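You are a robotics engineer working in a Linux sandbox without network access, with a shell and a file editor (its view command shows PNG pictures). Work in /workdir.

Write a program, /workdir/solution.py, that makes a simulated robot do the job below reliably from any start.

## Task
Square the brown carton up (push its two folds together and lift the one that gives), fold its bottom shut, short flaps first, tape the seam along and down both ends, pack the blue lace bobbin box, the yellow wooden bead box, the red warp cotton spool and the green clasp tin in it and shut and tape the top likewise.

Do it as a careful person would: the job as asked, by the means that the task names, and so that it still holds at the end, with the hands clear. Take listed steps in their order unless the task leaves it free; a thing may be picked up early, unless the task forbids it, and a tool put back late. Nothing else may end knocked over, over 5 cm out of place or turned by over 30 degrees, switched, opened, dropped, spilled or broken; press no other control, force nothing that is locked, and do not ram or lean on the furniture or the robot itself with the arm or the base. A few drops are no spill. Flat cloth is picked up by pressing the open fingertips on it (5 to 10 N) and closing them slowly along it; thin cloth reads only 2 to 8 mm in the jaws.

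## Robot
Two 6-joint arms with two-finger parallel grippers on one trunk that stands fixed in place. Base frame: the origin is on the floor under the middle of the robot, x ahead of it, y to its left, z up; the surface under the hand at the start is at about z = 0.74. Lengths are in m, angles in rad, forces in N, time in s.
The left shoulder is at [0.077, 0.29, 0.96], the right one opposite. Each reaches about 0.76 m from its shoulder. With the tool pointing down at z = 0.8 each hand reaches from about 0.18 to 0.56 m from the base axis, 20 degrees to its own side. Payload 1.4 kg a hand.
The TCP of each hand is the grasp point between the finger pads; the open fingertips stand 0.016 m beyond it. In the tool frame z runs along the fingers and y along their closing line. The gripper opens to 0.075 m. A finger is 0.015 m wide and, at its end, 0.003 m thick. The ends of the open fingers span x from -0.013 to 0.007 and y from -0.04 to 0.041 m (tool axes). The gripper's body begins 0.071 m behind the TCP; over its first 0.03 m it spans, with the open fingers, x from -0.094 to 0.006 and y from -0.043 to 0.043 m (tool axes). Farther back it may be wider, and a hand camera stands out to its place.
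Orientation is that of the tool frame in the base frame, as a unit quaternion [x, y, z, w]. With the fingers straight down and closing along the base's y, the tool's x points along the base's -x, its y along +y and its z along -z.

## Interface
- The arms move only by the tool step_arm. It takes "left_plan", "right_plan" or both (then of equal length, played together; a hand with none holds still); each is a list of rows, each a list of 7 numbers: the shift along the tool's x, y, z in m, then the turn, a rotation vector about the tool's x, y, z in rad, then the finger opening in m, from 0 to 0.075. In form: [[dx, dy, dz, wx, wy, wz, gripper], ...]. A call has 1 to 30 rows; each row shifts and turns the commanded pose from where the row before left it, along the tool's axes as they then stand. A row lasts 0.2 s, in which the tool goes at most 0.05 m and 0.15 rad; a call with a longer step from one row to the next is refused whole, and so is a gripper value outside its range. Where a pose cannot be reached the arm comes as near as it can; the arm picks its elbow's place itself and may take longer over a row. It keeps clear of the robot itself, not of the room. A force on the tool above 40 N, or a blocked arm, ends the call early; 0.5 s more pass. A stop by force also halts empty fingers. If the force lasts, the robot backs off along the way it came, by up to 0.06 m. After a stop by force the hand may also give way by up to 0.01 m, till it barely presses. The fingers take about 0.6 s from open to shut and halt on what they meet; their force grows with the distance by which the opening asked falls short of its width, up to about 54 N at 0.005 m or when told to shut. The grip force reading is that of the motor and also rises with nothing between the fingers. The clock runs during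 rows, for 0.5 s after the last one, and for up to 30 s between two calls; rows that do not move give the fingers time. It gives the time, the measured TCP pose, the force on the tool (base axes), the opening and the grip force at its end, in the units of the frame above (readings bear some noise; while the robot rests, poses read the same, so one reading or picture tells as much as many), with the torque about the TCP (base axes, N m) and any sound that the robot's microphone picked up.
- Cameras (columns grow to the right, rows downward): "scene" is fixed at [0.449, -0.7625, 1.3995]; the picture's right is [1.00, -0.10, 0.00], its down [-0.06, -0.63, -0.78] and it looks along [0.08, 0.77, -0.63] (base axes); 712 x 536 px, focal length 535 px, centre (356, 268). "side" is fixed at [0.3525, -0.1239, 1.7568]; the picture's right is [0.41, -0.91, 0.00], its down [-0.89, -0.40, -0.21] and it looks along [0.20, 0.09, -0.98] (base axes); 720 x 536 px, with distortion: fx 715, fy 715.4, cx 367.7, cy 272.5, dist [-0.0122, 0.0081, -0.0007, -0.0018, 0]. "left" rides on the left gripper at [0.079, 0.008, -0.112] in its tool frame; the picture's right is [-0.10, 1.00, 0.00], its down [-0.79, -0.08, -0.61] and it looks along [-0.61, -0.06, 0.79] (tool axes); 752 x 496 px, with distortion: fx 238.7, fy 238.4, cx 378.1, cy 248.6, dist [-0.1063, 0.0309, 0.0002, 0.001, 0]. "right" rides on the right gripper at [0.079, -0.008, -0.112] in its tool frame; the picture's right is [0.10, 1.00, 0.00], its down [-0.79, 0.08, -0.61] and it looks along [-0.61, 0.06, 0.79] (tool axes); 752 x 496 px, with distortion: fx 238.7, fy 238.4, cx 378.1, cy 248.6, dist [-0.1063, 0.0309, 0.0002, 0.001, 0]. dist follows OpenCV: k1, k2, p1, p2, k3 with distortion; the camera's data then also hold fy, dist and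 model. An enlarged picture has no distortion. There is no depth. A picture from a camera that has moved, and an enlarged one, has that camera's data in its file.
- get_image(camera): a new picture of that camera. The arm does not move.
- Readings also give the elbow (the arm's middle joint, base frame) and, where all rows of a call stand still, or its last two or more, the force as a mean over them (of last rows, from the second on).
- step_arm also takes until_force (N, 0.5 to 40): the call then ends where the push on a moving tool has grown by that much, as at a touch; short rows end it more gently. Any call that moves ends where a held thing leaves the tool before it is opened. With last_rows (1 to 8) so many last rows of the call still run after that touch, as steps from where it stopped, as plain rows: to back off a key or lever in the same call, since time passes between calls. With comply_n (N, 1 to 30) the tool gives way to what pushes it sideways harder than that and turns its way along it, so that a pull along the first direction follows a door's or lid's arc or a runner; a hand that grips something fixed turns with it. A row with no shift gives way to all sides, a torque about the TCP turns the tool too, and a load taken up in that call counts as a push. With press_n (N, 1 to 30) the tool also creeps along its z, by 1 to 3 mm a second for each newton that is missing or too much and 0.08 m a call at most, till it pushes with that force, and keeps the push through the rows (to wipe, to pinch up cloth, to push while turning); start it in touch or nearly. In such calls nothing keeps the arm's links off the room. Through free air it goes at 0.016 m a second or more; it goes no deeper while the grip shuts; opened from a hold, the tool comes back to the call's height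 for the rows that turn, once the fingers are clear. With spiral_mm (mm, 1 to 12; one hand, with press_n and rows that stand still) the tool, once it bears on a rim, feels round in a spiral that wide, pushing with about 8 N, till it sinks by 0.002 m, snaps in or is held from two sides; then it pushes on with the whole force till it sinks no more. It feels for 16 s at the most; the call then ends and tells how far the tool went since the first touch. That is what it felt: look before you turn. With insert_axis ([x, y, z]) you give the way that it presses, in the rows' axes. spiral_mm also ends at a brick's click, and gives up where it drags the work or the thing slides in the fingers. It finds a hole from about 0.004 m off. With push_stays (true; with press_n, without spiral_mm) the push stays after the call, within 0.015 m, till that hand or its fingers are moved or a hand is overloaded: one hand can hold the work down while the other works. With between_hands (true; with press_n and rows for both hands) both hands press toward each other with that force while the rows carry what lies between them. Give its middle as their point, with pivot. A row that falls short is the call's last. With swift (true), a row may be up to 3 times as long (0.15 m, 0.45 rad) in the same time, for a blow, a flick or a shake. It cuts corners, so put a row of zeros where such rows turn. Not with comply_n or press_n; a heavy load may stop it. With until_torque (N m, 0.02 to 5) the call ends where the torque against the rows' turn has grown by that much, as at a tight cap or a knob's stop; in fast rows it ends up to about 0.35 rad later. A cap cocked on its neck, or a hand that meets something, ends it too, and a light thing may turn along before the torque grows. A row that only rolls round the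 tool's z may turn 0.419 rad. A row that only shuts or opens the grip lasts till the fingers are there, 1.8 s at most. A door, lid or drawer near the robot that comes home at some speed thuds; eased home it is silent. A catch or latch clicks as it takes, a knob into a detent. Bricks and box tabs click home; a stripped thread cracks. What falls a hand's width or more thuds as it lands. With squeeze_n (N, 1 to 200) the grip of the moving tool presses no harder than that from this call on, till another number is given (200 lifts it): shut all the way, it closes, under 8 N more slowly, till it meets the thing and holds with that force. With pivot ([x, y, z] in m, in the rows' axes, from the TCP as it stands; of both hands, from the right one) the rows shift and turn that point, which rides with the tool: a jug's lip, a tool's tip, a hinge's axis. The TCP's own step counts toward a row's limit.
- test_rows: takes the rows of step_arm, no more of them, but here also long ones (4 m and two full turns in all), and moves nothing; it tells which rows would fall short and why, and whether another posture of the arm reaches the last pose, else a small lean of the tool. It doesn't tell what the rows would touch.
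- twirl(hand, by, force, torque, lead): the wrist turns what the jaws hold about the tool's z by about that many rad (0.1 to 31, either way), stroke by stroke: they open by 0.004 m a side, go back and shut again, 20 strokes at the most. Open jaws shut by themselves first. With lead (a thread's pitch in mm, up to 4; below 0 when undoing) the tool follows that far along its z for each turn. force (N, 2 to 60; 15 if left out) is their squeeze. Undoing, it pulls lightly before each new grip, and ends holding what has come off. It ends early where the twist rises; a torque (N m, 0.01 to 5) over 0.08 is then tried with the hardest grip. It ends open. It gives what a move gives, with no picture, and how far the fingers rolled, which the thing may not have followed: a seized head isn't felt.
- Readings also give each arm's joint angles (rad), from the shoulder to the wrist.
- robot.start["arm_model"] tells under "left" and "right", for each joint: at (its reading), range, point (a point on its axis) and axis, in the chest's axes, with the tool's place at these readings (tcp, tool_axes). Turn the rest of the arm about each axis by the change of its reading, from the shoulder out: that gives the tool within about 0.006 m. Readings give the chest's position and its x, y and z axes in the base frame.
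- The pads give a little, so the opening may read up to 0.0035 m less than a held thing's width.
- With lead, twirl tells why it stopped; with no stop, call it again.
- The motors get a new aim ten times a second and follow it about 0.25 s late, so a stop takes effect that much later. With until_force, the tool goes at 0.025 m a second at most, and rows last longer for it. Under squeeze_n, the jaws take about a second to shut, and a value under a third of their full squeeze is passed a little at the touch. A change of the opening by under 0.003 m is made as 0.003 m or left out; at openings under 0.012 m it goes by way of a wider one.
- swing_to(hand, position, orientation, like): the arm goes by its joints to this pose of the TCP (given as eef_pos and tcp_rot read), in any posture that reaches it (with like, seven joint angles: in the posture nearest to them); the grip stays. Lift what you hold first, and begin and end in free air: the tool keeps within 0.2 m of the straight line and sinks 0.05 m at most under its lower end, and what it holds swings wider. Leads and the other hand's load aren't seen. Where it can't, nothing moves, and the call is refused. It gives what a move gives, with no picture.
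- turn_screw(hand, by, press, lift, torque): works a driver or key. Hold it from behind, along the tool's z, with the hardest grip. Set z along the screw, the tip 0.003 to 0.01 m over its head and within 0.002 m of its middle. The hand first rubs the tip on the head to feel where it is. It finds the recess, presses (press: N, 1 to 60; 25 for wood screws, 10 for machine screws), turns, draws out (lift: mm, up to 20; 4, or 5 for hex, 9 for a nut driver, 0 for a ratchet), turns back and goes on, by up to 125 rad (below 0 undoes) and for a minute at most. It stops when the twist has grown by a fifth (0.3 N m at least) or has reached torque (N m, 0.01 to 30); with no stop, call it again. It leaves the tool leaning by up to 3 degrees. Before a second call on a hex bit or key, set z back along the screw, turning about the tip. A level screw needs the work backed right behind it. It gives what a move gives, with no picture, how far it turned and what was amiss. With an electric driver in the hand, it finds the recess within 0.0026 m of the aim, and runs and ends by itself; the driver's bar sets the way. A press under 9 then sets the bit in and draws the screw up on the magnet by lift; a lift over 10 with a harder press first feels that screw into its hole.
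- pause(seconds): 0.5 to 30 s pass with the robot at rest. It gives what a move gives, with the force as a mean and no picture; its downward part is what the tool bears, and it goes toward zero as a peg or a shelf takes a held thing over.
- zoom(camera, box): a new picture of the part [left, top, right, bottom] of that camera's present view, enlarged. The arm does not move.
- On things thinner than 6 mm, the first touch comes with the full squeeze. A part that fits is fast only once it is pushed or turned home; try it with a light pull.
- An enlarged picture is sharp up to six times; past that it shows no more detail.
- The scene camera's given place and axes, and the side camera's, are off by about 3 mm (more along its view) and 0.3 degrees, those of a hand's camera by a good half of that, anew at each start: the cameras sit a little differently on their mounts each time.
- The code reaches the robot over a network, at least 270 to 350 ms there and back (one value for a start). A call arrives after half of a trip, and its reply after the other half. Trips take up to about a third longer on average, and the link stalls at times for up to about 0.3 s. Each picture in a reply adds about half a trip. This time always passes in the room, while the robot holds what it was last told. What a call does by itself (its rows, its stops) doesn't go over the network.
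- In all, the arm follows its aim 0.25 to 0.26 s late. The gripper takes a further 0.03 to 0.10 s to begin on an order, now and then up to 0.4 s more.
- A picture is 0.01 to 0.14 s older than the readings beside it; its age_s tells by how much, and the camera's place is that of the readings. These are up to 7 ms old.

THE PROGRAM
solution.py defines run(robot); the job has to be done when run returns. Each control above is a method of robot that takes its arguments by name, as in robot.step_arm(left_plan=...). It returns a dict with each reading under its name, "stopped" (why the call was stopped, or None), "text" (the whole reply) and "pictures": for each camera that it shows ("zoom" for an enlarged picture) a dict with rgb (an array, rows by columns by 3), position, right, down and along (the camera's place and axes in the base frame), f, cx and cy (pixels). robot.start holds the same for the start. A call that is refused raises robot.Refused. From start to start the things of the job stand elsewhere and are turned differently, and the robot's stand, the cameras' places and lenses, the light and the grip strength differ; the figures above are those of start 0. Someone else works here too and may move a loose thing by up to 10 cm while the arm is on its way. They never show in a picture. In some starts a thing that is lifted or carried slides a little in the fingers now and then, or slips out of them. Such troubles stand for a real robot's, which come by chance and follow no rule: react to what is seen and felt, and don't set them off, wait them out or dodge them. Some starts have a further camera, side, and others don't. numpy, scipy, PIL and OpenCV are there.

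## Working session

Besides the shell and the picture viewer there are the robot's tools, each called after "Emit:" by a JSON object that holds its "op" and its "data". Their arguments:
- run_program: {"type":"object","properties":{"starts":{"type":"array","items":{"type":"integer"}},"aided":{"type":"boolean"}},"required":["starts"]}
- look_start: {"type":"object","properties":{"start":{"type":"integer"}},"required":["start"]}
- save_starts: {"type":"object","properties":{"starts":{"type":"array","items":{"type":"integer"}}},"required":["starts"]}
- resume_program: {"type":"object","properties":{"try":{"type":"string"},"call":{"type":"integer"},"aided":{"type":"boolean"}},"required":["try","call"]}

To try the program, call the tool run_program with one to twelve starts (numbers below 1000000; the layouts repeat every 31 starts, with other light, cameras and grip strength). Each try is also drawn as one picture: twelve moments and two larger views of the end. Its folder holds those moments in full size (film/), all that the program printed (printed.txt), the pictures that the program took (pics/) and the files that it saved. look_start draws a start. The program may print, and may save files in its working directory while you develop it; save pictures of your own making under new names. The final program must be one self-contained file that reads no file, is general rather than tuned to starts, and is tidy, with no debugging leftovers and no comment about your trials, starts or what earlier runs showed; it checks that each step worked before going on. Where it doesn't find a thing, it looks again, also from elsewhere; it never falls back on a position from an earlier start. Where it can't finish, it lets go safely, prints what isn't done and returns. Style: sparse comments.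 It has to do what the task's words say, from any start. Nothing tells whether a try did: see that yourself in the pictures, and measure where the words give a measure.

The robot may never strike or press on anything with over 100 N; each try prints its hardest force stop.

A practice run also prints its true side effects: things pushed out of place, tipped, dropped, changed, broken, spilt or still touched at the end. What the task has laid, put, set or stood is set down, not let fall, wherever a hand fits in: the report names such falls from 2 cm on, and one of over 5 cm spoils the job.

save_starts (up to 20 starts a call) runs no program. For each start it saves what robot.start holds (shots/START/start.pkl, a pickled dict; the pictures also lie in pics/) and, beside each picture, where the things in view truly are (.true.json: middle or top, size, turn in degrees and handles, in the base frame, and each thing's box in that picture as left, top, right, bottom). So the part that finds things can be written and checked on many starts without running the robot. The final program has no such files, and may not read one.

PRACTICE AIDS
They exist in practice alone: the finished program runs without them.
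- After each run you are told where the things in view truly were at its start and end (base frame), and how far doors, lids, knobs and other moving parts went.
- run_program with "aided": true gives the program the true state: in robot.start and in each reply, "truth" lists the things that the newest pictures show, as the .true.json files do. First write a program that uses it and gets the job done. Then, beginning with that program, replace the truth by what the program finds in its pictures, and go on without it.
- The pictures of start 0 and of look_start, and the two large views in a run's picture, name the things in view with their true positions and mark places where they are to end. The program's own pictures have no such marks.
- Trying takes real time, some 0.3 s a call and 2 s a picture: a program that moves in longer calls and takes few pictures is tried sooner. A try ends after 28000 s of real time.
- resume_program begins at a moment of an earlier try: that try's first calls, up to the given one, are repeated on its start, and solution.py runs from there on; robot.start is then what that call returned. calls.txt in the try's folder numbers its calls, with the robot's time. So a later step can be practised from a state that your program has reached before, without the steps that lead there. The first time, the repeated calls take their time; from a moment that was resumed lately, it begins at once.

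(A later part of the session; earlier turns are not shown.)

```bash
cd /workdir/src; cat d_eye.py e_find.py
```

```text
# ---------------------------------------------------------------- pictures

def camera_pose(pic):
    return Pose(pic['position'], Rot.from_matrix(np.column_stack([pic['right'], pic['down'], pic['along']])).as_matrix())


def nudge(x):
    return Pose(x[:3], Rot.from_rotvec(x[3:6]).as_matrix())


class View:
    """A picture, with colours scaled to make the table grey, and the balls that hide parts of it."""

    def __init__(self, pic, pose, balls, name='', slack=(0.002, 0.007)):
        self.pose, self.balls, self.name, self.slack = pose, balls, name, np.repeat(slack, 3)
        self.focal = vec(pic['f'], pic.get('fy', pic['f']))
        self.centre = vec(pic['cx'], pic['cy']) - 0.5
        self.dist = pic.get('dist', (0,) * 5)
        self.rgb = np.asarray(pic['rgb'], np.float32)
        spots = np.array([(x, y, TABLE) for x in np.arange(0.33, 0.63, 0.015) for y in np.arange(-0.55, 0.4, 0.015)])
        colours = self.sample(self.rgb, self.project(spots[self.sees(spots)])) + 1
        colours = colours[np.abs(np.log(colours / colours[:, 1:2])).max(axis=1) < 0.3]
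        self.grey = np.median(colours, axis=0) if len(colours) > 15 else vec(110, 115, 110)

    def project(self, points, pose=None):
        q = (pose or self.pose).inv()(points)
        xy = q[..., :2] / np.maximum(q[..., 2:], 0.3 * np.linalg.norm(q, axis=-1, keepdims=True))
        k1, k2, p1, p2, k3 = self.dist
        r = (xy ** 2).sum(axis=-1, keepdims=True)
        xy = xy * (1 + r * (k1 + r * (k2 + r * k3)) + 2 * xy @ vec(p2, p1)[:, None]) + r * vec(p2, p1)
        return xy * self.focal + self.centre

    def sees(self, points):
        uv = self.project(points)
        inside = ((uv > 3) & (uv < vec(*self.rgb.shape[1::-1]) - 4)).all(axis=1)
        rays = points - self.pose.p
        length = np.linalg.norm(rays, axis=1, keepdims=True)
        centres = self.balls[:, :3] - self.pose.p
        along = rays / length @ centres.T
        hidden = (along > 0) & (along < length) & ((centres ** 2).sum(axis=1) - along ** 2 < self.balls[:, 3] ** 2)
        return inside & ~hidden.any(axis=1) & (rays @ self.pose.R[:, 2] > 0.35 * length[:, 0])

    @staticmethod
    def sample(image, uv):
        if not uv.size:
            return np.zeros(uv.shape[:-1] + image.shape[2:])
        grid = uv.reshape(len(uv), -1, 2).astype(np.float32)
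        return cv2.remap(image, grid, None, cv2.INTER_LINEAR, borderMode=cv2.BORDER_REPLICATE).reshape(uv.shape[:-1] + image.shape[2:])


def struck(planes, origin, rays):
    """Where rays enter a convex solid, in ray lengths; infinite for a miss."""
    slope = rays @ planes[:, :3].T
    t = -(planes[:, :3] @ origin + planes[:, 3]) / np.where(np.abs(slope) < 1e-12, 1e-12, slope)
    enter, leave = np.where(slope < 0, t, 0).max(axis=1), np.where(slope < 0, np.inf, t).min(axis=1)
    return np.where(enter < leave, enter, np.inf)


def outline(view, pose, solids, others=(), spacing=4):
    """Points on the outline of convex solids, as weights of their corners, and the outward direction in the picture."""
    eye, corners = pose.p, np.vstack(solids)
    hulls = [ConvexHull(s) for s in solids]
    ends, shares, outs, first = [], [], [], 0
    for solid, hull in zip(solids, hulls):
        front = hull.equations[:, :3] @ eye + hull.equations[:, 3] > 0
        for face, k in zip(*np.nonzero(front[:, None] & ~front[hull.neighbors])):
            pair = np.delete(hull.simplices[face], k)
            a, b = solid[pair] - eye
            n = int(np.linalg.norm(unit(a) - unit(b)) * view.focal[0] / spacing + 0.6)
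            out = unit(np.cross(a, b))
            ends += [first + pair] * n
            shares += list((np.arange(n) + 0.5) / max(n, 1))
            outs += [out * np.sign(out @ (eye - solid.mean(axis=0)))] * n
        first += len(solid)
    weights = np.zeros((len(ends), len(corners)))
    if not ends:
        return weights, np.zeros((0, 2))
    ends, shares = np.array(ends), np.array(shares)
    weights[np.arange(len(ends))[:, None], ends] = np.column_stack([1 - shares, shares])
    points = weights @ corners
    beside = points - eye + np.array(outs) * np.linalg.norm(points - eye, axis=1, keepdims=True) * 1.2 / view.focal[0]
    keep = view.sees(view.pose(pose.inv()(points)))
    for hull in hulls:
        keep &= np.isinf(struck(hull.equations, eye, beside))
    for solid in others:
        keep &= struck(ConvexHull(solid).equations, eye, beside) > 0.97
    uv = view.project(points, pose)
    along = view.project(points + 0.01 * (corners[ends[:, 1]] - corners[ends[:, 0]]), pose) - uv
    normal = along[:, ::-1] * (1, -1) / (np.linalg.norm(along, axis=1, keepdims=True) + 1e-12)
    normal *= np.sign(((view.project(eye + beside, pose) - uv) * normal).sum(axis=1, keepdims=True))
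    return weights[keep], normal[keep]


def edge_profiles(view, uv, normal, paint, reach):
    """How much the picture looks like an outer edge of that paint, at half-pixel steps across the outline."""
    steps = np.arange(-reach - 2, reach + 2.1, 0.5)
    spots = uv[:, None] + steps[:, None] * normal[:, None]
    side = normal[:, None, ::-1] * (1, -1)
    colour = sum(view.sample(view.rgb, spots + k * side) for k in (-1.3, 0, 1.3)) / 3 / view.grey
    hue = paint.level((colour[:, 2:] + colour[:, :-2]) / 2)
    gate = ndimage.maximum_filter1d(hue[:, :-6] - hue[:, 6:], 7, axis=1)
    rise = np.linalg.norm(colour[:, 2:-6] + colour[:, 3:-5] - colour[:, 5:-3] - colour[:, 6:-2], axis=2)
    return np.clip((gate - 0.15) / 0.25, 0, 1) * (rise / (ndimage.maximum_filter1d(rise, 7, axis=1) + 1e-6)) ** 4


class Fit:
    """Fits numbers, and a little slack in each camera's place, to outlines in pictures.

    shapes(x) lists (solids, paint, other solids); place(x, view) is that view's camera pose."""

    def __init__(self, views, shapes, guess, spread, place=lambda x, view: view.pose):
        self.views, self.shapes, self.place, self.size = views, shapes, place, len(guess)
        self.guess = np.concatenate([guess, np.zeros(6 * len(views))])
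        self.spread = np.concatenate([spread] + [v.slack for v in views])
        self.all = self.guess.copy()
        self.error = np.array(spread, float)
        self.hits = self.counts = np.zeros((len(views), 1))

    @property
    def x(self):
        return self.all[:self.size]

    @property
    def support(self):
        return self.hits.sum() / (self.counts.sum() + 10)

    def slack(self, k):
        return self.all[self.size + 6 * k:self.size + 6 * k + 6]

    def camera(self, k, x=None):
        return self.place(self.x if x is None else x, self.views[k]) * nudge(self.slack(k))

    def linearise(self, reach):
        tried = [self.x] + list(self.x + 1e-3 * np.diag(self.spread[:self.size]))
        shapes = [self.shapes(x) for x in tried]
        corners = [np.vstack([s for solids, _, _ in parts for s in solids]) for parts in shapes]
        slopes, edges, owners = [], [], []
        for k, view in enumerate(self.views):
            pose = self.camera(k)
            marks = [outline(view, pose, solids, others) for solids, _, others in shapes[0]]
            weights, normals = block_diag(*[w for w, _ in marks]), np.vstack([n for _, n in marks])
            part = np.repeat(np.arange(len(marks)), [len(n) for _, n in marks])
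            points = weights @ corners[0]
            uv = view.project(points, pose)
            shifted = [view.project(weights @ c, self.camera(k, x)) for c, x in zip(corners[1:], tried[1:])]
            shifted += [view.project(points, pose * nudge(1e-3 * d)) for d in np.diag(view.slack)]
            slope = np.zeros((len(uv), len(self.all)))
            slope[:, np.r_[:self.size, self.size + 6 * k:self.size + 6 * k + 6]] = ((np.array(shifted) - uv) * normals).sum(axis=2).T * 1e3
            slopes.append(slope)
            edges += [edge_profiles(view, uv[part == i], normals[part == i], paint, reach) for i, (_, paint, _) in enumerate(shapes[0])]
            owners.append(part + k * len(marks))
        return np.vstack(slopes), np.vstack(edges), np.concatenate(owners), len(shapes[0])

    def improve(self, reach, search=False):
        slopes, edges, owners, parts = self.linearise(reach)
        count, size = slopes.shape
        steps = np.arange(-reach, reach + 0.1, 0.5)
        known = (self.all - self.guess) / self.spread

        def struck_edges(moves, blur):
            wide = ndimage.maximum_filter1d(edges, 2 * int(2 * blur) + 1, axis=1)
            index = np.rint((moves @ slopes.T + reach) * 2).astype(int)
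            return wide[np.arange(count), np.clip(index, 0, len(steps) - 1)] * ((index >= 0) & (index < len(steps)))

        def descend(move, widest):
            for width in np.geomspace(widest, 1.0, 8):
                pull = edges * np.exp(-0.5 * ((steps - (slopes @ move)[:, None]) / width) ** 2)
                mass = pull.sum(axis=1) + 1e-9
                weight = mass / (mass + 1) / (3 + width ** 2)
                normal = slopes.T * weight @ slopes + np.eye(size)
                move = np.linalg.solve(normal, slopes.T @ (weight * (pull @ steps) / mass) - known)
            return move, normal

        tries = [descend(np.zeros(size), reach / 3)]
        if search and count:
            moves = np.zeros((3000, size))
            moves[:, :self.size] = np.random.default_rng(0).normal(size=(3000, self.size)) - known[:self.size]
            best = np.argsort(-struck_edges(moves, reach / 10).sum(axis=1))[:6]
            tries += [descend(m, reach / 8 + 1) for m in moves[best]]
        moves = np.array([m for m, _ in tries])
        hits = struck_edges(moves, 1)
        k = np.argmax(hits.sum(axis=1) - 1.5 * ((moves + known) ** 2).sum(axis=1))
        self.all = self.all + moves[k] * self.spread
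        self.error = (np.sqrt(np.diag(np.linalg.inv(tries[k][1]))) * self.spread)[:self.size]
        self.hits, self.counts = [np.bincount(owners, w, len(self.views) * parts).reshape(-1, parts) for w in (hits[k], None)]
        return self

    def solve(self, reach=30):
        return self.improve(reach, True).improve(max(reach // 3, 6), True).improve(5)


# ---------------------------------------------------------------- shapes

class Paint:
    """A range of hues (degrees) and saturations, against the table's grey."""

    def __init__(self, hue, width, least, most=9):
        self.hue, self.width, self.least, self.most = rad(hue), rad(width), least, most
        self.tint = 1.15 * np.cos(self.hue - rad([0, 120, 240]))

    def level(self, colours):
        return colours @ self.tint / (colours.mean(axis=-1) + 0.075)

    def covers(self, colours):
        mean = colours.mean(axis=-1, keepdims=True)
        chroma = (colours - mean) / (mean + 0.08)
        hue = np.arctan2(chroma @ (0, 0.866, -0.866), chroma @ (1, -0.5, -0.5))
        depth = np.linalg.norm(chroma, axis=-1)
        return (np.abs(wrap(hue - self.hue)) < self.width) & (depth > self.least) & (depth < self.most)


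class Label:
    def level(self, colours):
        return 0.7 * np.log(colours[..., 0] + 0.05)


GREY = Paint(0, 181, -1, 0.16)
BROWN, TAPE, YELLOW = Paint(30, 10, 0.2, 0.52), Paint(28, 8, 0.52), Paint(45, 9, 0.45)
RED, GREEN, BLUE = Paint(2, 13, 0.45), Paint(135, 35, 0.2), Paint(-141, 25, 0.2)
CUBE = np.array([(x, y, z) for x in (-1, 1) for y in (-1, 1) for z in (-1, 1)], float)


def block(centre, half):
    return CUBE * half + centre


def drum(centre, radius, half, bevel=0.0, sides=14):
    rings = [(radius, half - bevel)] + [(radius - bevel, half)] * (bevel > 0)
    return np.array([heading(2 * np.pi * k / sides) * r * 1.012 + s * z * UP for k in range(sides) for r, z in rings for s in (-1, 1)]) + centre


def flat_carton():
    def sheet(length, a, b):
        return np.array([(x, y, z + t) for x in (-length, length) for y, z in (a, b) for t in (-0.0015, 0.0015)])
    return [sheet(0.12, (-0.028, 0.0015), (0.17, 0.0015)), sheet(0.117, (-0.17, 0.0065), (-0.032, 0.0017)),
            sheet(0.117, (0.032, 0.0095), (0.17, 0.0047)), sheet(0.12, (-0.17, 0.01), (0.028, 0.01))]


ITEMS = {'blue lace bobbin box': (BLUE, (0.115, 0.04, 0.028)), 'yellow wooden bead box': (YELLOW, (0.075, 0.05, 0.036)),
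         'red warp cotton spool': (RED, (0.047, 0.047, 0.043)), 'green clasp tin': (GREEN, (0.049, 0.049, 0.035))}
GUN_MIDDLE = flat_pose((0.1415, -0.0505, 0.029), 0)


def item_shape(name):
    length, width, height = ITEMS[name][1]
    if length > width:
        return block((0, 0, height / 2), vec(length, width, height) / 2)
    return drum((0, 0, height / 2), width / 2 - 0.0005, height / 2, 0.004 if 'spool' in name else 0.0)


def gun_parts():
    """Roll and handle; the origin is the roller's middle, x runs from the handle to it."""
    roll = drum((-0.105, 0.058, -0.0005), 0.0525, 0.0262, sides=20)
    handle = block((-0.23, 0.0334, 0.002), (0.0646, 0.009, 0.015))
    return [([roll], TAPE, [handle]), ([handle], RED, [roll])]


def moved(pose, parts):
    return [([pose(s) for s in solids], paint, [pose(s) for s in others]) for solids, paint, others in parts]


def item_parts(name):
    if 'tin' in name:
        return [([item_shape(name)], GREEN, []), ([drum((0, 0, 0.035), 0.0218, 0.0002)], Label(), [])]
    return [([item_shape(name)], ITEMS[name][0], [])]


def open_carton(skew, upper, lower):
    """The origin is the middle of the upper rim and y runs along the seam. Flaps: +x, -x, +y, -y."""
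    solids = [block((0, 0, -0.05), (0.0715, 0.1015, 0.0485))]
    for end, angles in (1, upper), (-1, lower):
        for out, angle in zip(np.array([(1, 0, 0), (-1, 0, 0), (0, 1, 0), (0, -1, 0)]), angles):
            hinge = out * (0.07, 0.1, 0) + (end * (0.05 - 0.003 * abs(out[1])) - 0.05) * UP
            axes = np.array([mix(end * UP, -out, angle), np.cross(UP, out), mix(out, end * UP, angle)])
            solids.append(hinge + block((0.035, 0, 0), (0.035, 0.098 if out[0] else 0.067, 0.0015)) @ axes)
    return [([s @ np.array([[np.cos(skew), np.sin(skew), 0], [0, 1, 0], [0, 0, 1]]) for s in solids], BROWN, [])]


SHAPES = {'carton': [(flat_carton(), BROWN, [])], 'gun': moved(GUN_MIDDLE, gun_parts()), **{name: item_parts(name) for name in ITEMS}}


# ---------------------------------------------------------------- finding things

CELL = 0.005
GRID = np.stack(np.meshgrid(np.arange(0.1, 0.95, CELL), np.arange(-0.8, 0.6, CELL), indexing='ij'), axis=-1)
FAULT_SPREAD = vec(0.008, 0.015, 0.02, 0.035, 0.025, 0.045, 0.008, 0.008, 0.008, 0.004, 0.004, 0.004)
SURVEY = {'left': rad([(26, 8, 94, 62, 86, -51), (-1, 10, 109, 44, 54, -87), (81, 9, 134, 36, 145, -93),
                       (75, -1, 140, 13, 136, -83), (-8, -23, 147, 44, 40, 87), (37, 27, 86, 54, 90, 40)]),
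          'right': rad([(18, 10, 100, 59, 94, -33), (7, 5, 124, 33, 77, -85), (62, -29, 147, 58, 139, -102),
                        (40, -7, 114, 61, 130, 14), (-15, 31, 88, 76, 52, 93), (-30, -2, 151, 8, 39, 96)])}


def on_table(x):
    return flat_pose((x[0], x[1], TABLE), x[2])


def numbers(pose):
    return vec(pose.p[0], pose.p[1], pose.yaw)


class Plan:
    """The table from above, put together from several views."""

    def __init__(self, views, height=0.02):
        points = np.dstack([GRID, np.full(GRID.shape[:2], TABLE + height)])
        self.colours = [v.sample(v.rgb, v.project(points)) / v.grey for v in views]
        self.weights = [v.sees(points.reshape(-1, 3)).reshape(GRID.shape[:2]) * v.focal[0] ** 2 * max(v.pose.p[2] - TABLE - height, 0)
                        / np.linalg.norm(points - v.pose.p, axis=2) ** 3 for v in views]
        self.known = sum(self.weights) > 0

    def share(self, test):
        return (sum(w * test(c) for c, w in zip(self.colours, self.weights)) / (sum(self.weights) + 1e-9)).astype(np.float32)

    def spots(self, parts, period=np.pi, many=3):
        """The likeliest places of a thing on the grey table, best first."""
        parts = [(np.vstack(solids), self.share(paint.covers)) for solids, paint, _ in parts if isinstance(paint, Paint)]
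        span = int(max(np.linalg.norm(corners[:, :2], axis=1).max() for corners, _ in parts) / CELL) + 6
        yaws = np.arange(0, period, rad(6 if span > 25 else 18))
        scores = np.zeros((len(yaws), *GRID.shape[:2]))
        for score, yaw in zip(scores, yaws):
            for corners, share in parts:
                inside = np.zeros((2 * span + 1,) * 2, np.uint8)
                corners = flat_pose((0, 0, 0), yaw)(corners)[:, 1::-1] / CELL + span
                cv2.fillConvexPoly(inside, cv2.convexHull(np.rint(corners).astype(np.int32)), 1)
                around = cv2.dilate(inside, np.ones((11, 11))) - inside
                score += cv2.filter2D(share, -1, inside / inside.sum() - around / around.sum(), borderType=cv2.BORDER_CONSTANT)
        best = scores.max(axis=0) * np.minimum(ndimage.uniform_filter(self.share(GREY.covers), 2 * span + 9) / 0.35, 1)
        peaks = np.argwhere((best == ndimage.maximum_filter(best, 15)) & (best > 0.04))
        peaks = sorted(map(tuple, peaks), key=lambda p: -best[p])[:many]
        log('   spots', [(GRID[p], round(best[p], 2)) for p in peaks])
        return [on_table((*GRID[p], yaws[scores[:, p[0], p[1]].argmax()])) for p in peaks]


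def slots_side(views, pose):
    """The flat carton's pose, turned so that the slots of its upper layer lie on its left half."""
    def darkness(y):
        total = 0
        for v in views:
            line = pose([(x, y, 0.01) for x in (-0.11, -0.09, -0.07, 0.07, 0.09, 0.11)])
            across = line[v.sees(line)][:, None] + np.arange(-0.012, 0.0121, 0.001)[:, None] * pose.R[:, 1]
            light = v.sample(v.rgb, v.project(across))[..., 0]
            total += (1 - light.min(axis=1) / (np.median(light, axis=1) + 1)).sum()
        return total
    return pose if darkness(0.03) > darkness(-0.03) else pose.turned(UP, np.pi)


def locate(views, parts, guess, spread=(0.015, 0.15), reach=24):
    fit = Fit(views, lambda x: moved(flat_pose((x[0], x[1], guess.p[2]), x[2]), parts), numbers(guess), np.repeat(spread, (2, 1))).solve(reach)
    return flat_pose((*fit.x[:2], guess.p[2]), fit.x[2]), fit


def find(views, name, plan=None):
    """The thing's pose on the table, or None."""
    plan = plan or Plan(views)
    best, most = None, 0.4
    for guess in plan.spots(SHAPES[name], 2 * np.pi if name == 'gun' else np.pi):
        pose, fit = locate(views, SHAPES[name], guess, (0.012, 0.2))
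        if name == 'carton':
            pose, fit = locate(views, SHAPES[name], slots_side(views, pose), (0.005, 0.03), 8)
        log('   find', name, numbers(pose), round(fit.support, 2), int(fit.hits.sum()))
        if fit.support > most and fit.hits.sum() > 15:
            best, most = pose, fit.support
        if most > 0.6:
            break
    return best


class Robot(Arms):
    """The arms and the cameras, and where the things are."""

    def __init__(self, robot):
        super().__init__(robot)
        pictures = robot.start['pictures']
        self.mount = {h: self.reading(h).inv() * camera_pose(pictures[h]) for h in HANDS}
        self.fixed = {c: (camera_pose(p), (0.003, 0.005)) for c, p in pictures.items() if c not in HANDS}
        self.things, self.carton = {}, None
        self.load = {h: NOTHING for h in HANDS}

    def view(self, camera, pic):
        balls = {h: arm_balls(h, self.read(h), self.opening(h), self.load[h]) for h in HANDS}
        if camera in self.fixed:
            pose, slack = self.fixed[camera]
            return View(pic, pose, np.vstack(list(balls.values())) + (0, 0, 0, 0.018), camera, slack)
        pose = self.read(camera) * self.mount[camera]
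        own = balls.pop(camera)
        own = own[np.linalg.norm(own[:, :3] - pose.p, axis=1) > own[:, 3] + 0.078] + (0, 0, 0, 0.008)
        view = View(pic, pose, np.vstack([own, balls.popitem()[1] + (0, 0, 0, 0.018)]), camera)
        view.reading = self.reading(camera)
        return view

    def look(self, *cameras):
        return [self.view(c, self.robot.get_image(camera=c)['pictures'][c]) for c in cameras]

    def aim(self, view, fault):
        return actual(view.name, view.reading, fault) * self.mount[view.name]

    def adopt(self, hand, fault, views):
        self.correct(hand, fault)
        for v in views:
            if v.name == hand:
                pose = self.aim(v, fault)
                v.balls, v.pose = placed(pose * v.pose.inv(), v.balls), pose

    def calibrate(self, views):
        """Finds the things, and from their outlines in all views the faults of the arms."""
        carton = Plan(views, 0.01).spots(SHAPES['carton'])
        if not carton:
            raise Trouble('no flat carton is in sight')
        x, spread = numbers(carton[0]), (0.012, 0.012, 0.06)
        for h in 'right', 'left':
            fit = Fit([v for v in views if v.name == h or v.name in self.fixed], lambda x: moved(on_table(x), SHAPES['carton']),
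                      np.r_[x, np.zeros(12)], np.r_[spread, FAULT_SPREAD],
                      lambda x, v: self.aim(v, x[3:]) if v.name == h else v.pose).solve(42)
            log('   arm', h, fit.x, fit.support)
            x, spread = fit.x[:3], (0.004, 0.004, 0.015)
            self.adopt(h, fit.x[3:], views)
        plan = Plan(views)
        found = {name: pose for name in SHAPES if (pose := find(views, name, plan))}
        if 'carton' not in found:
            raise Trouble('the flat carton is not seen clearly')
        faults = lambda x, h: x[12:24] if h == 'right' else x[:12]
        fit = Fit(views, lambda x: [p for k, name in enumerate(found) for p in moved(on_table(x[24 + 3 * k:]), SHAPES[name])],
                  np.r_[np.zeros(24), np.ravel([numbers(p) for p in found.values()])],
                  np.r_[FAULT_SPREAD, FAULT_SPREAD, (0.02, 0.02, 0.1) * len(found)],
                  lambda x, v: self.aim(v, faults(x, v.name)) if v.name in HANDS else v.pose)
        fit.all[:24] = np.r_[self.fault['left'], self.fault['right']]
        fit.improve(12).improve(6).improve(4)
        log('   all', fit.x[:12], fit.x[12:24], round(fit.support, 2), (fit.hits.sum(axis=1) / (fit.counts.sum(axis=1) + 1)).round(2))
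        for h in HANDS:
            self.adopt(h, faults(fit.x, h), views)
        for k, v in enumerate(views):
            if v.name in self.fixed:
                self.fixed[v.name] = fit.camera(k), (0.0015, 0.0015)
        self.things.update({name: on_table(fit.x[24 + 3 * k:]) for k, name in enumerate(found)})
        return fit

    def feel(self, **poses):
        """Lowers the fingertips onto the table, and corrects their length by the height at which they bear."""
        self.move(**{h: p.shifted(0.008 * UP) for h, p in poses.items()}, step=0.02)
        for depth in np.arange(0.002, 0.025, 0.005):
            self.move(**{h: p.shifted(-depth * UP) for h, p in poses.items()}, rest=1)
            for h in [h for h, p in poses.items() if self.read(h).p[2] - p.p[2] + depth > 0.0055]:
                tips = placed(self.read(h), hand_balls(self.opening(h)))
                longer = ((tips[:, 2] - tips[:, 3]).min() - TABLE) / -poses.pop(h).R[2, 2]
                log('   longer', h, longer)
                self.mount[h] = self.mount[h].shifted((0, 0, -longer))
                self.correct(h, self.fault[h] + longer * np.eye(12)[11])
            if not poses:
                return
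        raise Trouble('a fingertip found no table to stand on')

    def survey(self):
        views = [self.view(c, pic) for c, pic in self.robot.start['pictures'].items()]
        for left, right in zip(SURVEY['left'], SURVEY['right']):
            go(self, [PLATFORM, (flat_pose((0.5, 0, TABLE), 0), (0.5, 0.8, 0.06))], left=tool('left', left), right=tool('right', right))
            views += self.look(*HANDS)
        return views
```

```bash
cd /workdir/src; cat f_carton.py g_square.py h_fold.py i_tape.py j_turn.py x_t.py
```

```text
# ---------------------------------------------------------------- watching the carton

class Carton:
    """The opened carton: its pose, its skew and the angles of the flaps at both ends."""

    def __init__(self, pose, skew=0.0, upper=(0, 0, 0, 0), lower=(0, 0, 0, 0)):
        self.pose, self.skew, self.upper, self.lower = pose, skew, np.array(upper, float), np.array(lower, float)
        self.support = 0.0

    def parts(self):
        return moved(self.pose, open_carton(self.skew, self.upper, self.lower))

    def boxes(self):
        corners = self.pose.inv()(np.vstack(self.parts()[0][0]))
        low, high = corners.min(axis=0), corners.max(axis=0)
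        return [(Pose(self.pose((low + high) / 2), self.pose.R), (high - low) / 2)]

    def fitted(self, views, loose=(0.06,) * 4, spread=(0.012, 0.012, 0.08, 0.04), reach=30):
        def carton(x):
            return Carton(self.pose.turned(UP, x[2]).shifted((x[0], x[1], 0)), x[3], x[4:8], x[8:])
        fit = Fit(views, lambda x: carton(x).parts(), np.r_[0, 0, 0, self.skew, self.upper, self.lower],
                  np.r_[spread, loose, (0.04,) * 4]).solve(reach)
        found = carton(fit.x)
        found.support, found.error = fit.support, fit.error
        log('   carton', found.pose.p, np.degrees([bearing(found.pose.R[:, 1]) - np.pi / 2, found.skew, *found.upper, *found.lower]).round(),
            round(fit.support, 2), fit.error[:3], [(v.name, int(h), int(c)) for v, h, c in zip(views, fit.hits[:, 0], fit.counts[:, 0])])
        return found


def watching(hand, target, distance=0.25, lean=rad(38), aside=0.0):
    out = heading(bearing(target - shoulder(hand)) + aside)
    R = frame(mix(-UP, out, lean), -out)
    return eased(hand, Pose(target - R @ (-0.01, 0, distance), R))


def step_back(A, target):
    go(A, room(A), left=watching('left', target, 0.28, rad(48), rad(-20)), right=watching('right', target, aside=rad(8)),
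       grip={h: OPEN for h in HANDS})
    return look_all(A)


def room(A, *without):
    """Boxes that the hands keep clear of."""
    boxes = [PLATFORM]
    for name, pose in A.things.items():
        if name not in without:
            corners = np.vstack([s for solids, _, _ in SHAPES[name] for s in solids])
            boxes.append((Pose(pose((corners.min(axis=0) + corners.max(axis=0)) / 2), pose.R), np.ptp(corners, axis=0) / 2))
    return boxes + (A.carton.boxes() if A.carton and 'carton' not in without else [])


def look_all(A):
    return A.look(*HANDS, *A.fixed)


def inspect(A, **loose):
    """Steps back from the opened carton and measures it."""
    A.carton = A.carton.fitted(step_back(A, A.carton.pose((0, 0, -0.05))), **loose)
    truth(A)
    return A.carton


# ---------------------------------------------------------------- squaring

SQUARING = on_table((0.45, -0.17, rad(3)))


def see_flat(A):
    A.things['carton'], fit = locate(step_back(A, A.things['carton'].p), SHAPES['carton'], A.things['carton'])
    log('   flat', numbers(A.things['carton']), fit.support)


def drag(A, start, goal):
    """Slides the flat carton under two fingertips."""
    across = heading(np.pi / 2 + start.yaw - start.toward(goal, 0.5).yaw)
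    spots = {h: start.inv()(start.p - SIDE[h] * 0.095 * across + 0.009 * UP) for h in HANDS}

    def pose(h, place, lift=0.0, over=0.0):
        out = unit((place(spots[h]) - shoulder(h)) * (1, 1, 0))
        beyond = over * unit(goal(spots[h]) - start(spots[h]))
        return tip_pose(place(spots[h]) + lift * UP + beyond, mix(-UP, out, leans[h]), -out)

    leans = {h: rad(10) for h in HANDS}
    for h in HANDS:
        while leans[h] < rad(40) and margin(h, [pose(h, p, lift) for p in (start, goal) for lift in (0, 0.06)]) < rad(8):
            leans[h] += rad(4)

    go(A, room(A), **{h: pose(h, start, 0.05) for h in HANDS}, grip={h: 0 for h in HANDS})
    A.move(*[pose(h, start, 0.002) for h in HANDS])
    A.move(*[[pose(h, start)] * 5 + [pose(h, start.toward(goal, k / 4)) for k in range(1, 5)] + [pose(h, goal, 0, 0.012)]
             for h in HANDS], step=0.009, press_n=7)
    A.move(*[pose(h, goal, 0.06) for h in HANDS])
    for h in HANDS:
        A.reset(h)
    A.things['carton'] = goal


def square(A):
    """The left hand stops the left fold, the right hand pushes the right one and lifts it over."""
    flat = A.things['carton']
    v, u = flat.R[:, 0], -flat.R[:, 1]
    origin = flat.p - 0.07 * u
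    fold_error = 0.0

    def blocker(gap, lift=0.0, tilt=27, push=0.0):
        pose = tip_pose(origin - (gap + 0.103) * u + (lift + 0.001) * UP, mix(-UP, u, rad(tilt)), -v)
        return leaning('left', pose, push * (u - 0.3 * UP))

    def lifter(angle, lean=0, push=0.0, down=0.0, lift=0.0, gap=0.0):
        fold = origin + (0.1 + gap + fold_error) * u + (0.006 + lift) * UP + 0.14 * mix(u, UP, rad(angle))
        z = mix(-UP, u, rad(lean))
        pose = tip_pose(fold + 0.011 * z + 0.0142 * mix(u, UP, rad(lean)), z, u)
        return leaning('right', pose, -push * u - down * UP, fold)

    def squeeze(*rows):
        A.move([blocker(0.01, -0.003, push=0.65 * f) for _, _, f in rows], [lifter(*row) for row in rows], step=0.012, turn=0.05)
        return np.linalg.norm(A.read('right')((-0.013, 0, 0.01)) - A.read('left')((0, 0, TIP)))

    go(A, room(A), left=blocker(0.012, 0.05), right=lifter(2, lift=0.05, gap=0.012), grip={'left': 0, 'right': 0.045})
    A.feel(left=blocker(0.012), right=lifter(2, gap=0.012))
    for lean in -10, -14, -7:
        A.move(blocker(0.012, -0.003), lifter(2, lean, gap=0.012, lift=0.003))
        A.move(right=lifter(2, lean, gap=-0.038 - fold_error, lift=0.003), step=0.008, rest=1)
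        fold_error += (A.read('right').p - lifter(2, lean).p) @ u
        shut = squeeze((2, lean, 7), (2, lean, 15), (3, lean, 20))
        closer = shut - squeeze((7, lean, 23), (7, lean - 6, 23), (8, lean + 4, 23), (16, lean, 21), (26, lean, 17), (36, lean, 11))
        log('   closer', fold_error, closer)
        if 0.002 < closer < 0.03:
            break
        if closer > 0.03:
            raise Trouble('the fold slipped from the finger')
        squeeze((26, lean, 10), (14, lean, 10), (4, lean, 8), (3, lean, 0))
        A.move(blocker(0.022, 0.002), lifter(2, lean, gap=0.02, lift=0.01), step=0.012)
    else:
        raise Trouble('the carton does not open')
    squeeze((45, -5, 7))
    plan = (55, -3, 6, 1), (65, 2, 5.5, 3), (75, 8, 5, 6), (85, 12, 4.5, 8)
    A.move(blocker(0.012, -0.002, 45), [lifter(*row) for row in plan], step=0.015)
    A.move([blocker(0.05, 0.02, 45), blocker(0.13, 0.2, 20)], step=0.04)
    plan = (95, 15, 3.5, 9), (105, 18, 2.5, 9), (115, 20, 1.5, 9), (125, 20, 1, 8), (134, 20, 1, 9)
    A.move(right=[lifter(*row) for row in plan], step=0.012)
    A.pause(4)
    plan = (130, 5), (115, 5), (100, 4), (90, 2)
    A.move(right=[lifter(a, 20, 1, down) for a, down in plan] + [lifter(85, lift=0.06, gap=0.02)], step=0.015)
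    del A.things['carton']
    A.carton = Carton(Pose(origin + fold_error * u - 0.05 * v + 0.0715 * UP, frame(-v, UP)))


# ---------------------------------------------------------------- standing it up

def flap_grip(pose, pitch, tilt=0.0, flap=None):
    """The right hand on the +x flap of a carton that is tilted about its lowest edge."""
    hinge = Pose((0.0715, 0.03, 0), np.eye(3)).turned((0, 1, 0), -tilt, (-0.073, 0, TABLE - pose.p[2])).p
    return pose * Pose(hinge - 0.058 * rot_y(pitch)[:, 0], frame(rot_y(pitch) @ heading(rad(10)), (0, -1, 0)))


def stand_up(A, goal):
    """Lifts the lying carton by its upper flap and sets it down on its far end."""
    lying = A.carton.pose
    edge = Pose(lying((0.0715, 0.03 + 0.07 * A.carton.skew, 0.07)), np.column_stack([-lying.R[:, 2], lying.R[:, 1], UP]))
    z = heading(rad(10))
    grip = edge * tip_pose((0.028, 0, 0), z, np.cross(z, UP)).turned((0, 1, 0), rad(35), (0, 0, 0))
    at = lambda ahead, up: grip.shifted(edge.R @ (ahead, 0, up))
    go(A, room(A), right=at(-0.05, 0), grip={'right': 0.07})
    A.move(right=at(0.008, 0), step=0.015)
    A.move(right=at(0.012, 0.025), step=0.008, grip={'right': 0}, rest=3)
    log('   flap', A.opening('right'))
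    A.move(right=at(0.03, 0.1), step=0.02)
    pitch = rad(80)
    above = flap_grip(goal, pitch, rad(22)).shifted(0.02 * UP)
    A.move(right=[A.cmd['right'].toward(above, 0.5).shifted(0.03 * UP), above], step=0.02)
    A.move(right=[flap_grip(goal, pitch, rad(t)) for t in (22, 15, 8, 0)], step=0.012, rest=1)
    A.jaws(right=0.04)
    A.move(right=[eased('right', A.cmd['right'].shifted(d * UP)) for d in (0.03, 0.06)])
    A.carton = Carton(goal, 0, (0, 0, 0, 0), A.carton.lower)


# ---------------------------------------------------------------- folding the flaps

def short_pose(box, hand, angle, gap=0.003, push=0.0, arm=0.043, opening=0.065):
    """The inner fingertip behind a short flap at that angle; the outer finger hangs outside the end wall."""
    s = -SIDE[hand]
    R = frame((np.tan(rad(30)), -s * np.tan(rad(20)), -1), -heading(rad(-10 * s)))
    flap = Pose((0, s * 0.1015, -0.003), rot((1, 0, 0), s * rad(angle)))
    tip = flap((0.015, s * gap, arm))
    pose = box * Pose(tip + s * R[:, 1] * opening / 2, R).back(TIP)
    return leaning(hand, pose, (box * flap).R @ (0, -s * push, 0), box(tip))


def fold_short(A, goal, most=157):
    """Creases each short flap against its end wall, and with both in the fingers brings the carton to the goal."""
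    box = A.carton.pose
    at = lambda h, *a, **k: short_pose(box, h, *a, **k)
    pinch = 0.043 * np.sin(rad(most)) + 0.0042
    shut = lambda h, place: short_pose(place, h, most, 0.0015, opening=pinch)
    plan = (0, 0), (10, 2.5), (20, 4.2), (30, 3.8), (45, 3.5), (60, 3.2), (75, 3.2), (90, 3.3), (115, 3.5)
    against = [max(0, f * np.cos(rad(a))) for a, f in plan]
    go(A, room(A), left=at('left', 0, 0.03), right=at('right', 0, 0.03, arm=-0.012), grip={h: 0.065 for h in HANDS})
    A.move([at('left', a, push=f) for a, f in plan], [at('right', 0, push=f, arm=-0.012) for f in against], step=0.01)
    A.move(shut('left', box), at('right', 0, 0.02), grip={'left': pinch}, step=0.02, rest=1)
    A.move([leaning('left', shut('left', box), -f * box.R[:, 1]) for f in against], [at('right', a, push=f) for a, f in plan], step=0.01)
    A.move(right=shut('right', box), grip={'right': pinch}, step=0.02, rest=1)
    show(A, at=box.p, size=0.25)
    A.move(*[[shut(h, box.toward(goal, k / 4)) for k in range(5)] for h in HANDS], step=0.01, rest=8)
    show(A, at=box.p, size=0.25)
    box = goal
    A.move(*[[at(h, a) for a in (115, 90, 70)] + [at(h, 70).back(0.05)] for h in HANDS], grip={h: 0.065 for h in HANDS}, step=0.02)
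    A.carton = Carton(goal, A.carton.skew, (*A.carton.upper[:2], rad(95), rad(95)), A.carton.lower)


def long_pose(box, hand, angle, gap=0.004, push=0.0, arm=0.053, aside=0.0):
    """The shut fingertips behind a long flap at that angle: the left hand has the far flap, the right hand the near one."""
    s = -SIDE[hand]
    inward, across, roll = rad({'left': (40, -55, 160), 'right': (40, 20, 75)}[hand])
    flap = Pose((s * 0.0715, 0, 0), rot((0, 1, 0), -s * rad(angle)))
    pose = box * tip_pose(flap((s * gap, 0.02, arm)), (-s * np.tan(inward), np.tan(across), -1), heading(roll))
    return leaning(hand, pose, (box * flap).R @ (-s * push, 0, 0) - s * aside * box.R[:, 0])


def fold_long(A):
    box = A.carton.pose
    at = lambda h, *a, **k: long_pose(box, h, *a, **k)
    plan = (0, 0), (10, 3.5), (20, 6), (30, 5.5), (45, 5), (60, 4.5), (75, 4.5), (90, 7)
    against = [f * np.cos(rad(a)) for a, f in plan]
    go(A, room(A), left=at('left', 0, 0.03, arm=0), right=at('right', 0, 0.03), grip={h: 0 for h in HANDS})
    A.move([at('left', 0, push=f, arm=-0.006) for f in against], [at('right', a, push=f) for a, f in plan], step=0.01)
    show(A, at=box.p, size=0.25)
    A.move([at('left', 0, 0.02, arm=0), at('left', 0, 0.02)], at('right', 90, push=9, arm=0.045), step=0.02)
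    A.move([at('left', a, push=f) for a, f in plan], [at('right', 90, push=9, arm=0.045, aside=0.6 * f) for f in against], step=0.01)
    show(A, at=box.p, size=0.25)
    A.pause(2)
    A.move(*[[at(h, a) for a in (90, 65, 40)] + [at(h, 30, 0.03)] for h in HANDS], step=0.015)
    A.carton.upper[:2] = rad(51)


# ---------------------------------------------------------------- taping

def gun_grip(back, tilt, side):
    return Pose((-back, 0.033, -0.007), frame((np.sin(tilt), 0, -np.cos(tilt)), (side, 0, 0)))


CARRY_GRIP, WORK_GRIP = gun_grip(0.22, 0, -1), gun_grip(0.19, rad(25), 1)
GUN_READY = rad(58)
GUN_BALLS = np.array([(-0.105, 0.058, 0, 0.059), (0, 0, 0, 0.03), (-0.04, 0.02, 0, 0.035), (-0.27, 0.033, 0, 0.022)])


def see_gun(A):
    guess = A.things['gun']
    go(A, room(A), right=watching('right', guess.p, 0.2, rad(30)), grip={'right': 0.05})
    pose, fit = locate(A.look('right', *A.fixed), SHAPES['gun'], guess)
    log('   gun', numbers(guess), numbers(pose), fit.support, A.robot.now.get('red tape gun', {}).get('centre'))
    A.things['gun'] = pose


def grasp_gun(A, grip):
    pose = A.things['gun'] * GUN_MIDDLE * grip
    go(A, room(A), right=pose.back(0.08), grip={'right': 0.05})
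    A.move(right=pose, rest=1)
    A.jaws(right=0)
    return pose


def shift_gun(A, goal):
    start = A.things['gun']
    grasp_gun(A, CARRY_GRIP)
    way = [start.toward(goal, k / 4) * GUN_MIDDLE * CARRY_GRIP for k in range(5)]
    A.move(right=[p.shifted(0.012 * UP) for p in way] + way[-1:], step=0.02)
    A.jaws(right=0.05)
    A.move(right=A.cmd['right'].back(0.08))
    A.things['gun'] = goal


def take_gun(A):
    see_gun(A)
    if abs(wrap(A.things['gun'].yaw - GUN_READY)) > rad(10):
        shift_gun(A, flat_pose(A.things['gun'].p, GUN_READY))
    pose = grasp_gun(A, WORK_GRIP)
    A.move(right=pose.shifted(0.15 * UP))
    A.load['right'] = placed(WORK_GRIP.inv(), GUN_BALLS)


def lay_gun(A):
    pose = A.things['gun'] * GUN_MIDDLE * WORK_GRIP
    go(A, room(A, 'gun'), right=pose.shifted(0.12 * UP))
    A.move(right=pose.shifted(0.03 * UP))
    A.move(right=pose, step=0.01, rest=1)
    A.jaws(right=0.05)
    A.load['right'] = NOTHING
    A.move(right=pose.back(0.08))


def gun_pose(roller, along, lean):
    """The gun upright over its roller, its handle leaning back from the way it goes."""
    down, side = -mix(UP, along, rad(lean)), np.cross(UP, along)
    return Pose(roller, np.column_stack([down, np.cross(side, down), side]))


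def taper(box, y, z, lean, force=(0, 0), x=0.0):
    roller = box((x, y, z))
    gun = gun_pose(roller, box.R[:, 1], lean)
    return leaning('right', leaning('right', gun * WORK_GRIP, 5.3 * UP, gun((-0.11, 0.05, 0))), box.R @ (0, *force), roller)


def hold_pose(box, z, y=0.075, force=0.0):
    return leaning('left', box * tip_pose((0, y, z), (0, -np.tan(rad(42)), -1), (0, 1, 0)), -force * UP)


def keep_pose(box, z, force=0.0, y=0.04):
    return leaning('left', box * tip_pose((0.05, y, z), (-1, -0.9, -1), (0, 1, 0)), -force * UP)


def tape(A):
    """The left hand holds the flaps down; the gun goes up one end, along the seam and down the other end."""
    box = A.carton.pose
    at = lambda *a, **k: taper(box, *a, **k)
    take_gun(A)
    go(A, room(A), left=hold_pose(box, 0.08), grip={'left': 0.06})
    A.move(left=hold_pose(box, 0.045), step=0.012)
    A.move(left=[hold_pose(box, z, force=f) for z, f in ((0.035, 3), (0.02, 7), (0.006, 14))], step=0.008)
    A.carton.upper[:2] = np.pi / 2
    go(A, room(A, 'gun'), right=at(-0.17, -0.04, 0, x=-0.03))
    A.move(right=[at(-0.135, -0.066, 0), at(-0.115, -0.066, 0), at(-0.115, -0.066, 0, (4, 0))], step=0.008, rest=1)
    where(A)
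    A.move(right=[at(-0.115, -0.01, 0, (4, 1))]
           + [at(-0.103 - 0.012 * np.cos(a), 0.003 + 0.011 * np.sin(a), 5, (4 - 3 * np.sin(a), -7 * np.sin(a))) for a in rad([0, 30, 60, 90])]
           + [at(-0.02, 0.013, 10, (0.5, -8))], step=0.008)
    where(A)
    A.move(left=[hold_pose(box, 0.006, force=3), hold_pose(box, 0.03, 0.08)], step=0.012)
    A.move(left=keep_pose(box, 0.03), grip={'left': 0})
    A.move(left=[keep_pose(box, 0.005), keep_pose(box, 0.003, 12)], step=0.008)
    A.move(right=[at(0.04, 0.013, 15, (0.5, -7)), at(0.09, 0.013, 20, (0.5, -6)), at(0.108, 0.013, 25, (0, -2)), at(0.13, 0.008, 35),
                  at(0.13, -0.015, 58)], step=0.009)
    where(A)
    A.move(right=[at(0.113, -0.015, 58), at(0.113, -0.015, 58, (-3, 0)), at(0.113, -0.06, 58, (-3, -0.5))], step=0.008)
    where(A)
    for lean in 42, 36, 31, 26:
        A.move(right=at(0.113, -0.06, lean, (-3, 0)), step=0.008)
        where(A)
        if 'snap' in A.state['text']:
            break
    A.move([keep_pose(box, 0.003, 6), keep_pose(box, 0.005), keep_pose(box, 0.05)], [at(0.14, -0.055, 40), at(0.15, 0, 30), at(0.13, 0.06, 20)], step=0.015)
    go(A, room(A, 'gun'), left=watching('left', box((0, 0.1, -0.05)), 0.28, rad(48), rad(-20)), grip={'left': OPEN})
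    lay_gun(A)


# ---------------------------------------------------------------- turning the carton

def roll(A, place, angle):
    """Takes the carton by its end walls, rolls it about the seam's direction and sets it down with its middle over the place."""
    start = A.carton.pose
    corners = start.inv()(np.vstack(A.carton.parts()[0][0]))
    level = flat_pose(start((0, 0, -0.05)), bearing(start.R[:, 1]) - np.pi / 2)
    inside = level.inv() * start
    spot = 0.012 * rot_y(-angle / 2)[:, 2]

    def middle(t, lift=0.0):
        between = level.toward(place, t)
        pose = Pose(between.p, between.R @ rot_y(t * angle))
        return pose.shifted((TABLE + lift - (pose * inside)(corners)[:, 2].min()) * UP)

    def clamp(hand, t, lift=0.0, gap=0.0, force=0.0):
        pose, axes = middle(t, lift), level.toward(place, t).R
        inward = SIDE[hand] * axes[:, 1]
        tip = pose(spot) - (0.1035 + gap) * inward
        if hand == 'left':
            grip = tip_pose(tip, mix(axes @ rot_y(np.pi / 2 + (t - 0.5) * angle)[:, 0], inward, rad(54)), -inward).shifted(-0.005 * inward)
        else:
            grip = tip_pose(tip, mix(axes @ rot_y(rad(40))[:, 0], inward, rad(33)), UP)
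        return leaning(hand, grip, force * inward, tip)

    both = lambda *rows: [[clamp(h, *row) for row in rows] for h in HANDS]
    go(A, room(A), **{h: clamp(h, 0, gap=0.035) for h in HANDS}, grip={'left': 0.07, 'right': 0})
    A.move(*both((0, 0, 0.004), (0, 0, 0, 3), (0, 0, 0, 9)), step=0.01)
    show(A, at=start.p, size=0.25)
    A.move(*both(*[(t, 0.01, 0, 9) for t in np.linspace(0, 0.5, 6)]), step=0.012, turn=0.06)
    show(A, at=start.p, size=0.25)
    A.move(*both(*[(t, 0.01, 0, 9) for t in np.linspace(0.6, 1, 5)]), step=0.012, turn=0.06)
    show(A, at=start.p, size=0.25)
    A.move(*both((1, -0.001, 0, 9), (1, -0.001, 0, 3), (1, 0, 0.004), (1, 0, 0.035)), step=0.008)
    show(A, at=start.p, size=0.25)
    A.carton.pose = middle(1) * inside


def turn_over(A, place):
    roll(A, A.carton.pose.toward(place, 0.5), np.pi / 2)
    inspect(A)
    mark(A, 'side')
    roll(A, place, np.pi / 2)
    old = A.carton
    A.carton = Carton(old.pose * Pose((0, 0, -0.1), rot_y(np.pi)), -old.skew, old.lower[[1, 0, 2, 3]], old.upper[[1, 0, 2, 3]])
PACKING = flat_pose((0.45, -0.18, 0.843), rad(32))
def run(robot):
    A, S = begin(robot, CK)
    tape(A)
    inspect(A)
    mark(A, 'taped')
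    turn_over(A, PACKING)
    inspect(A)
    mark(A, 'upright')
```

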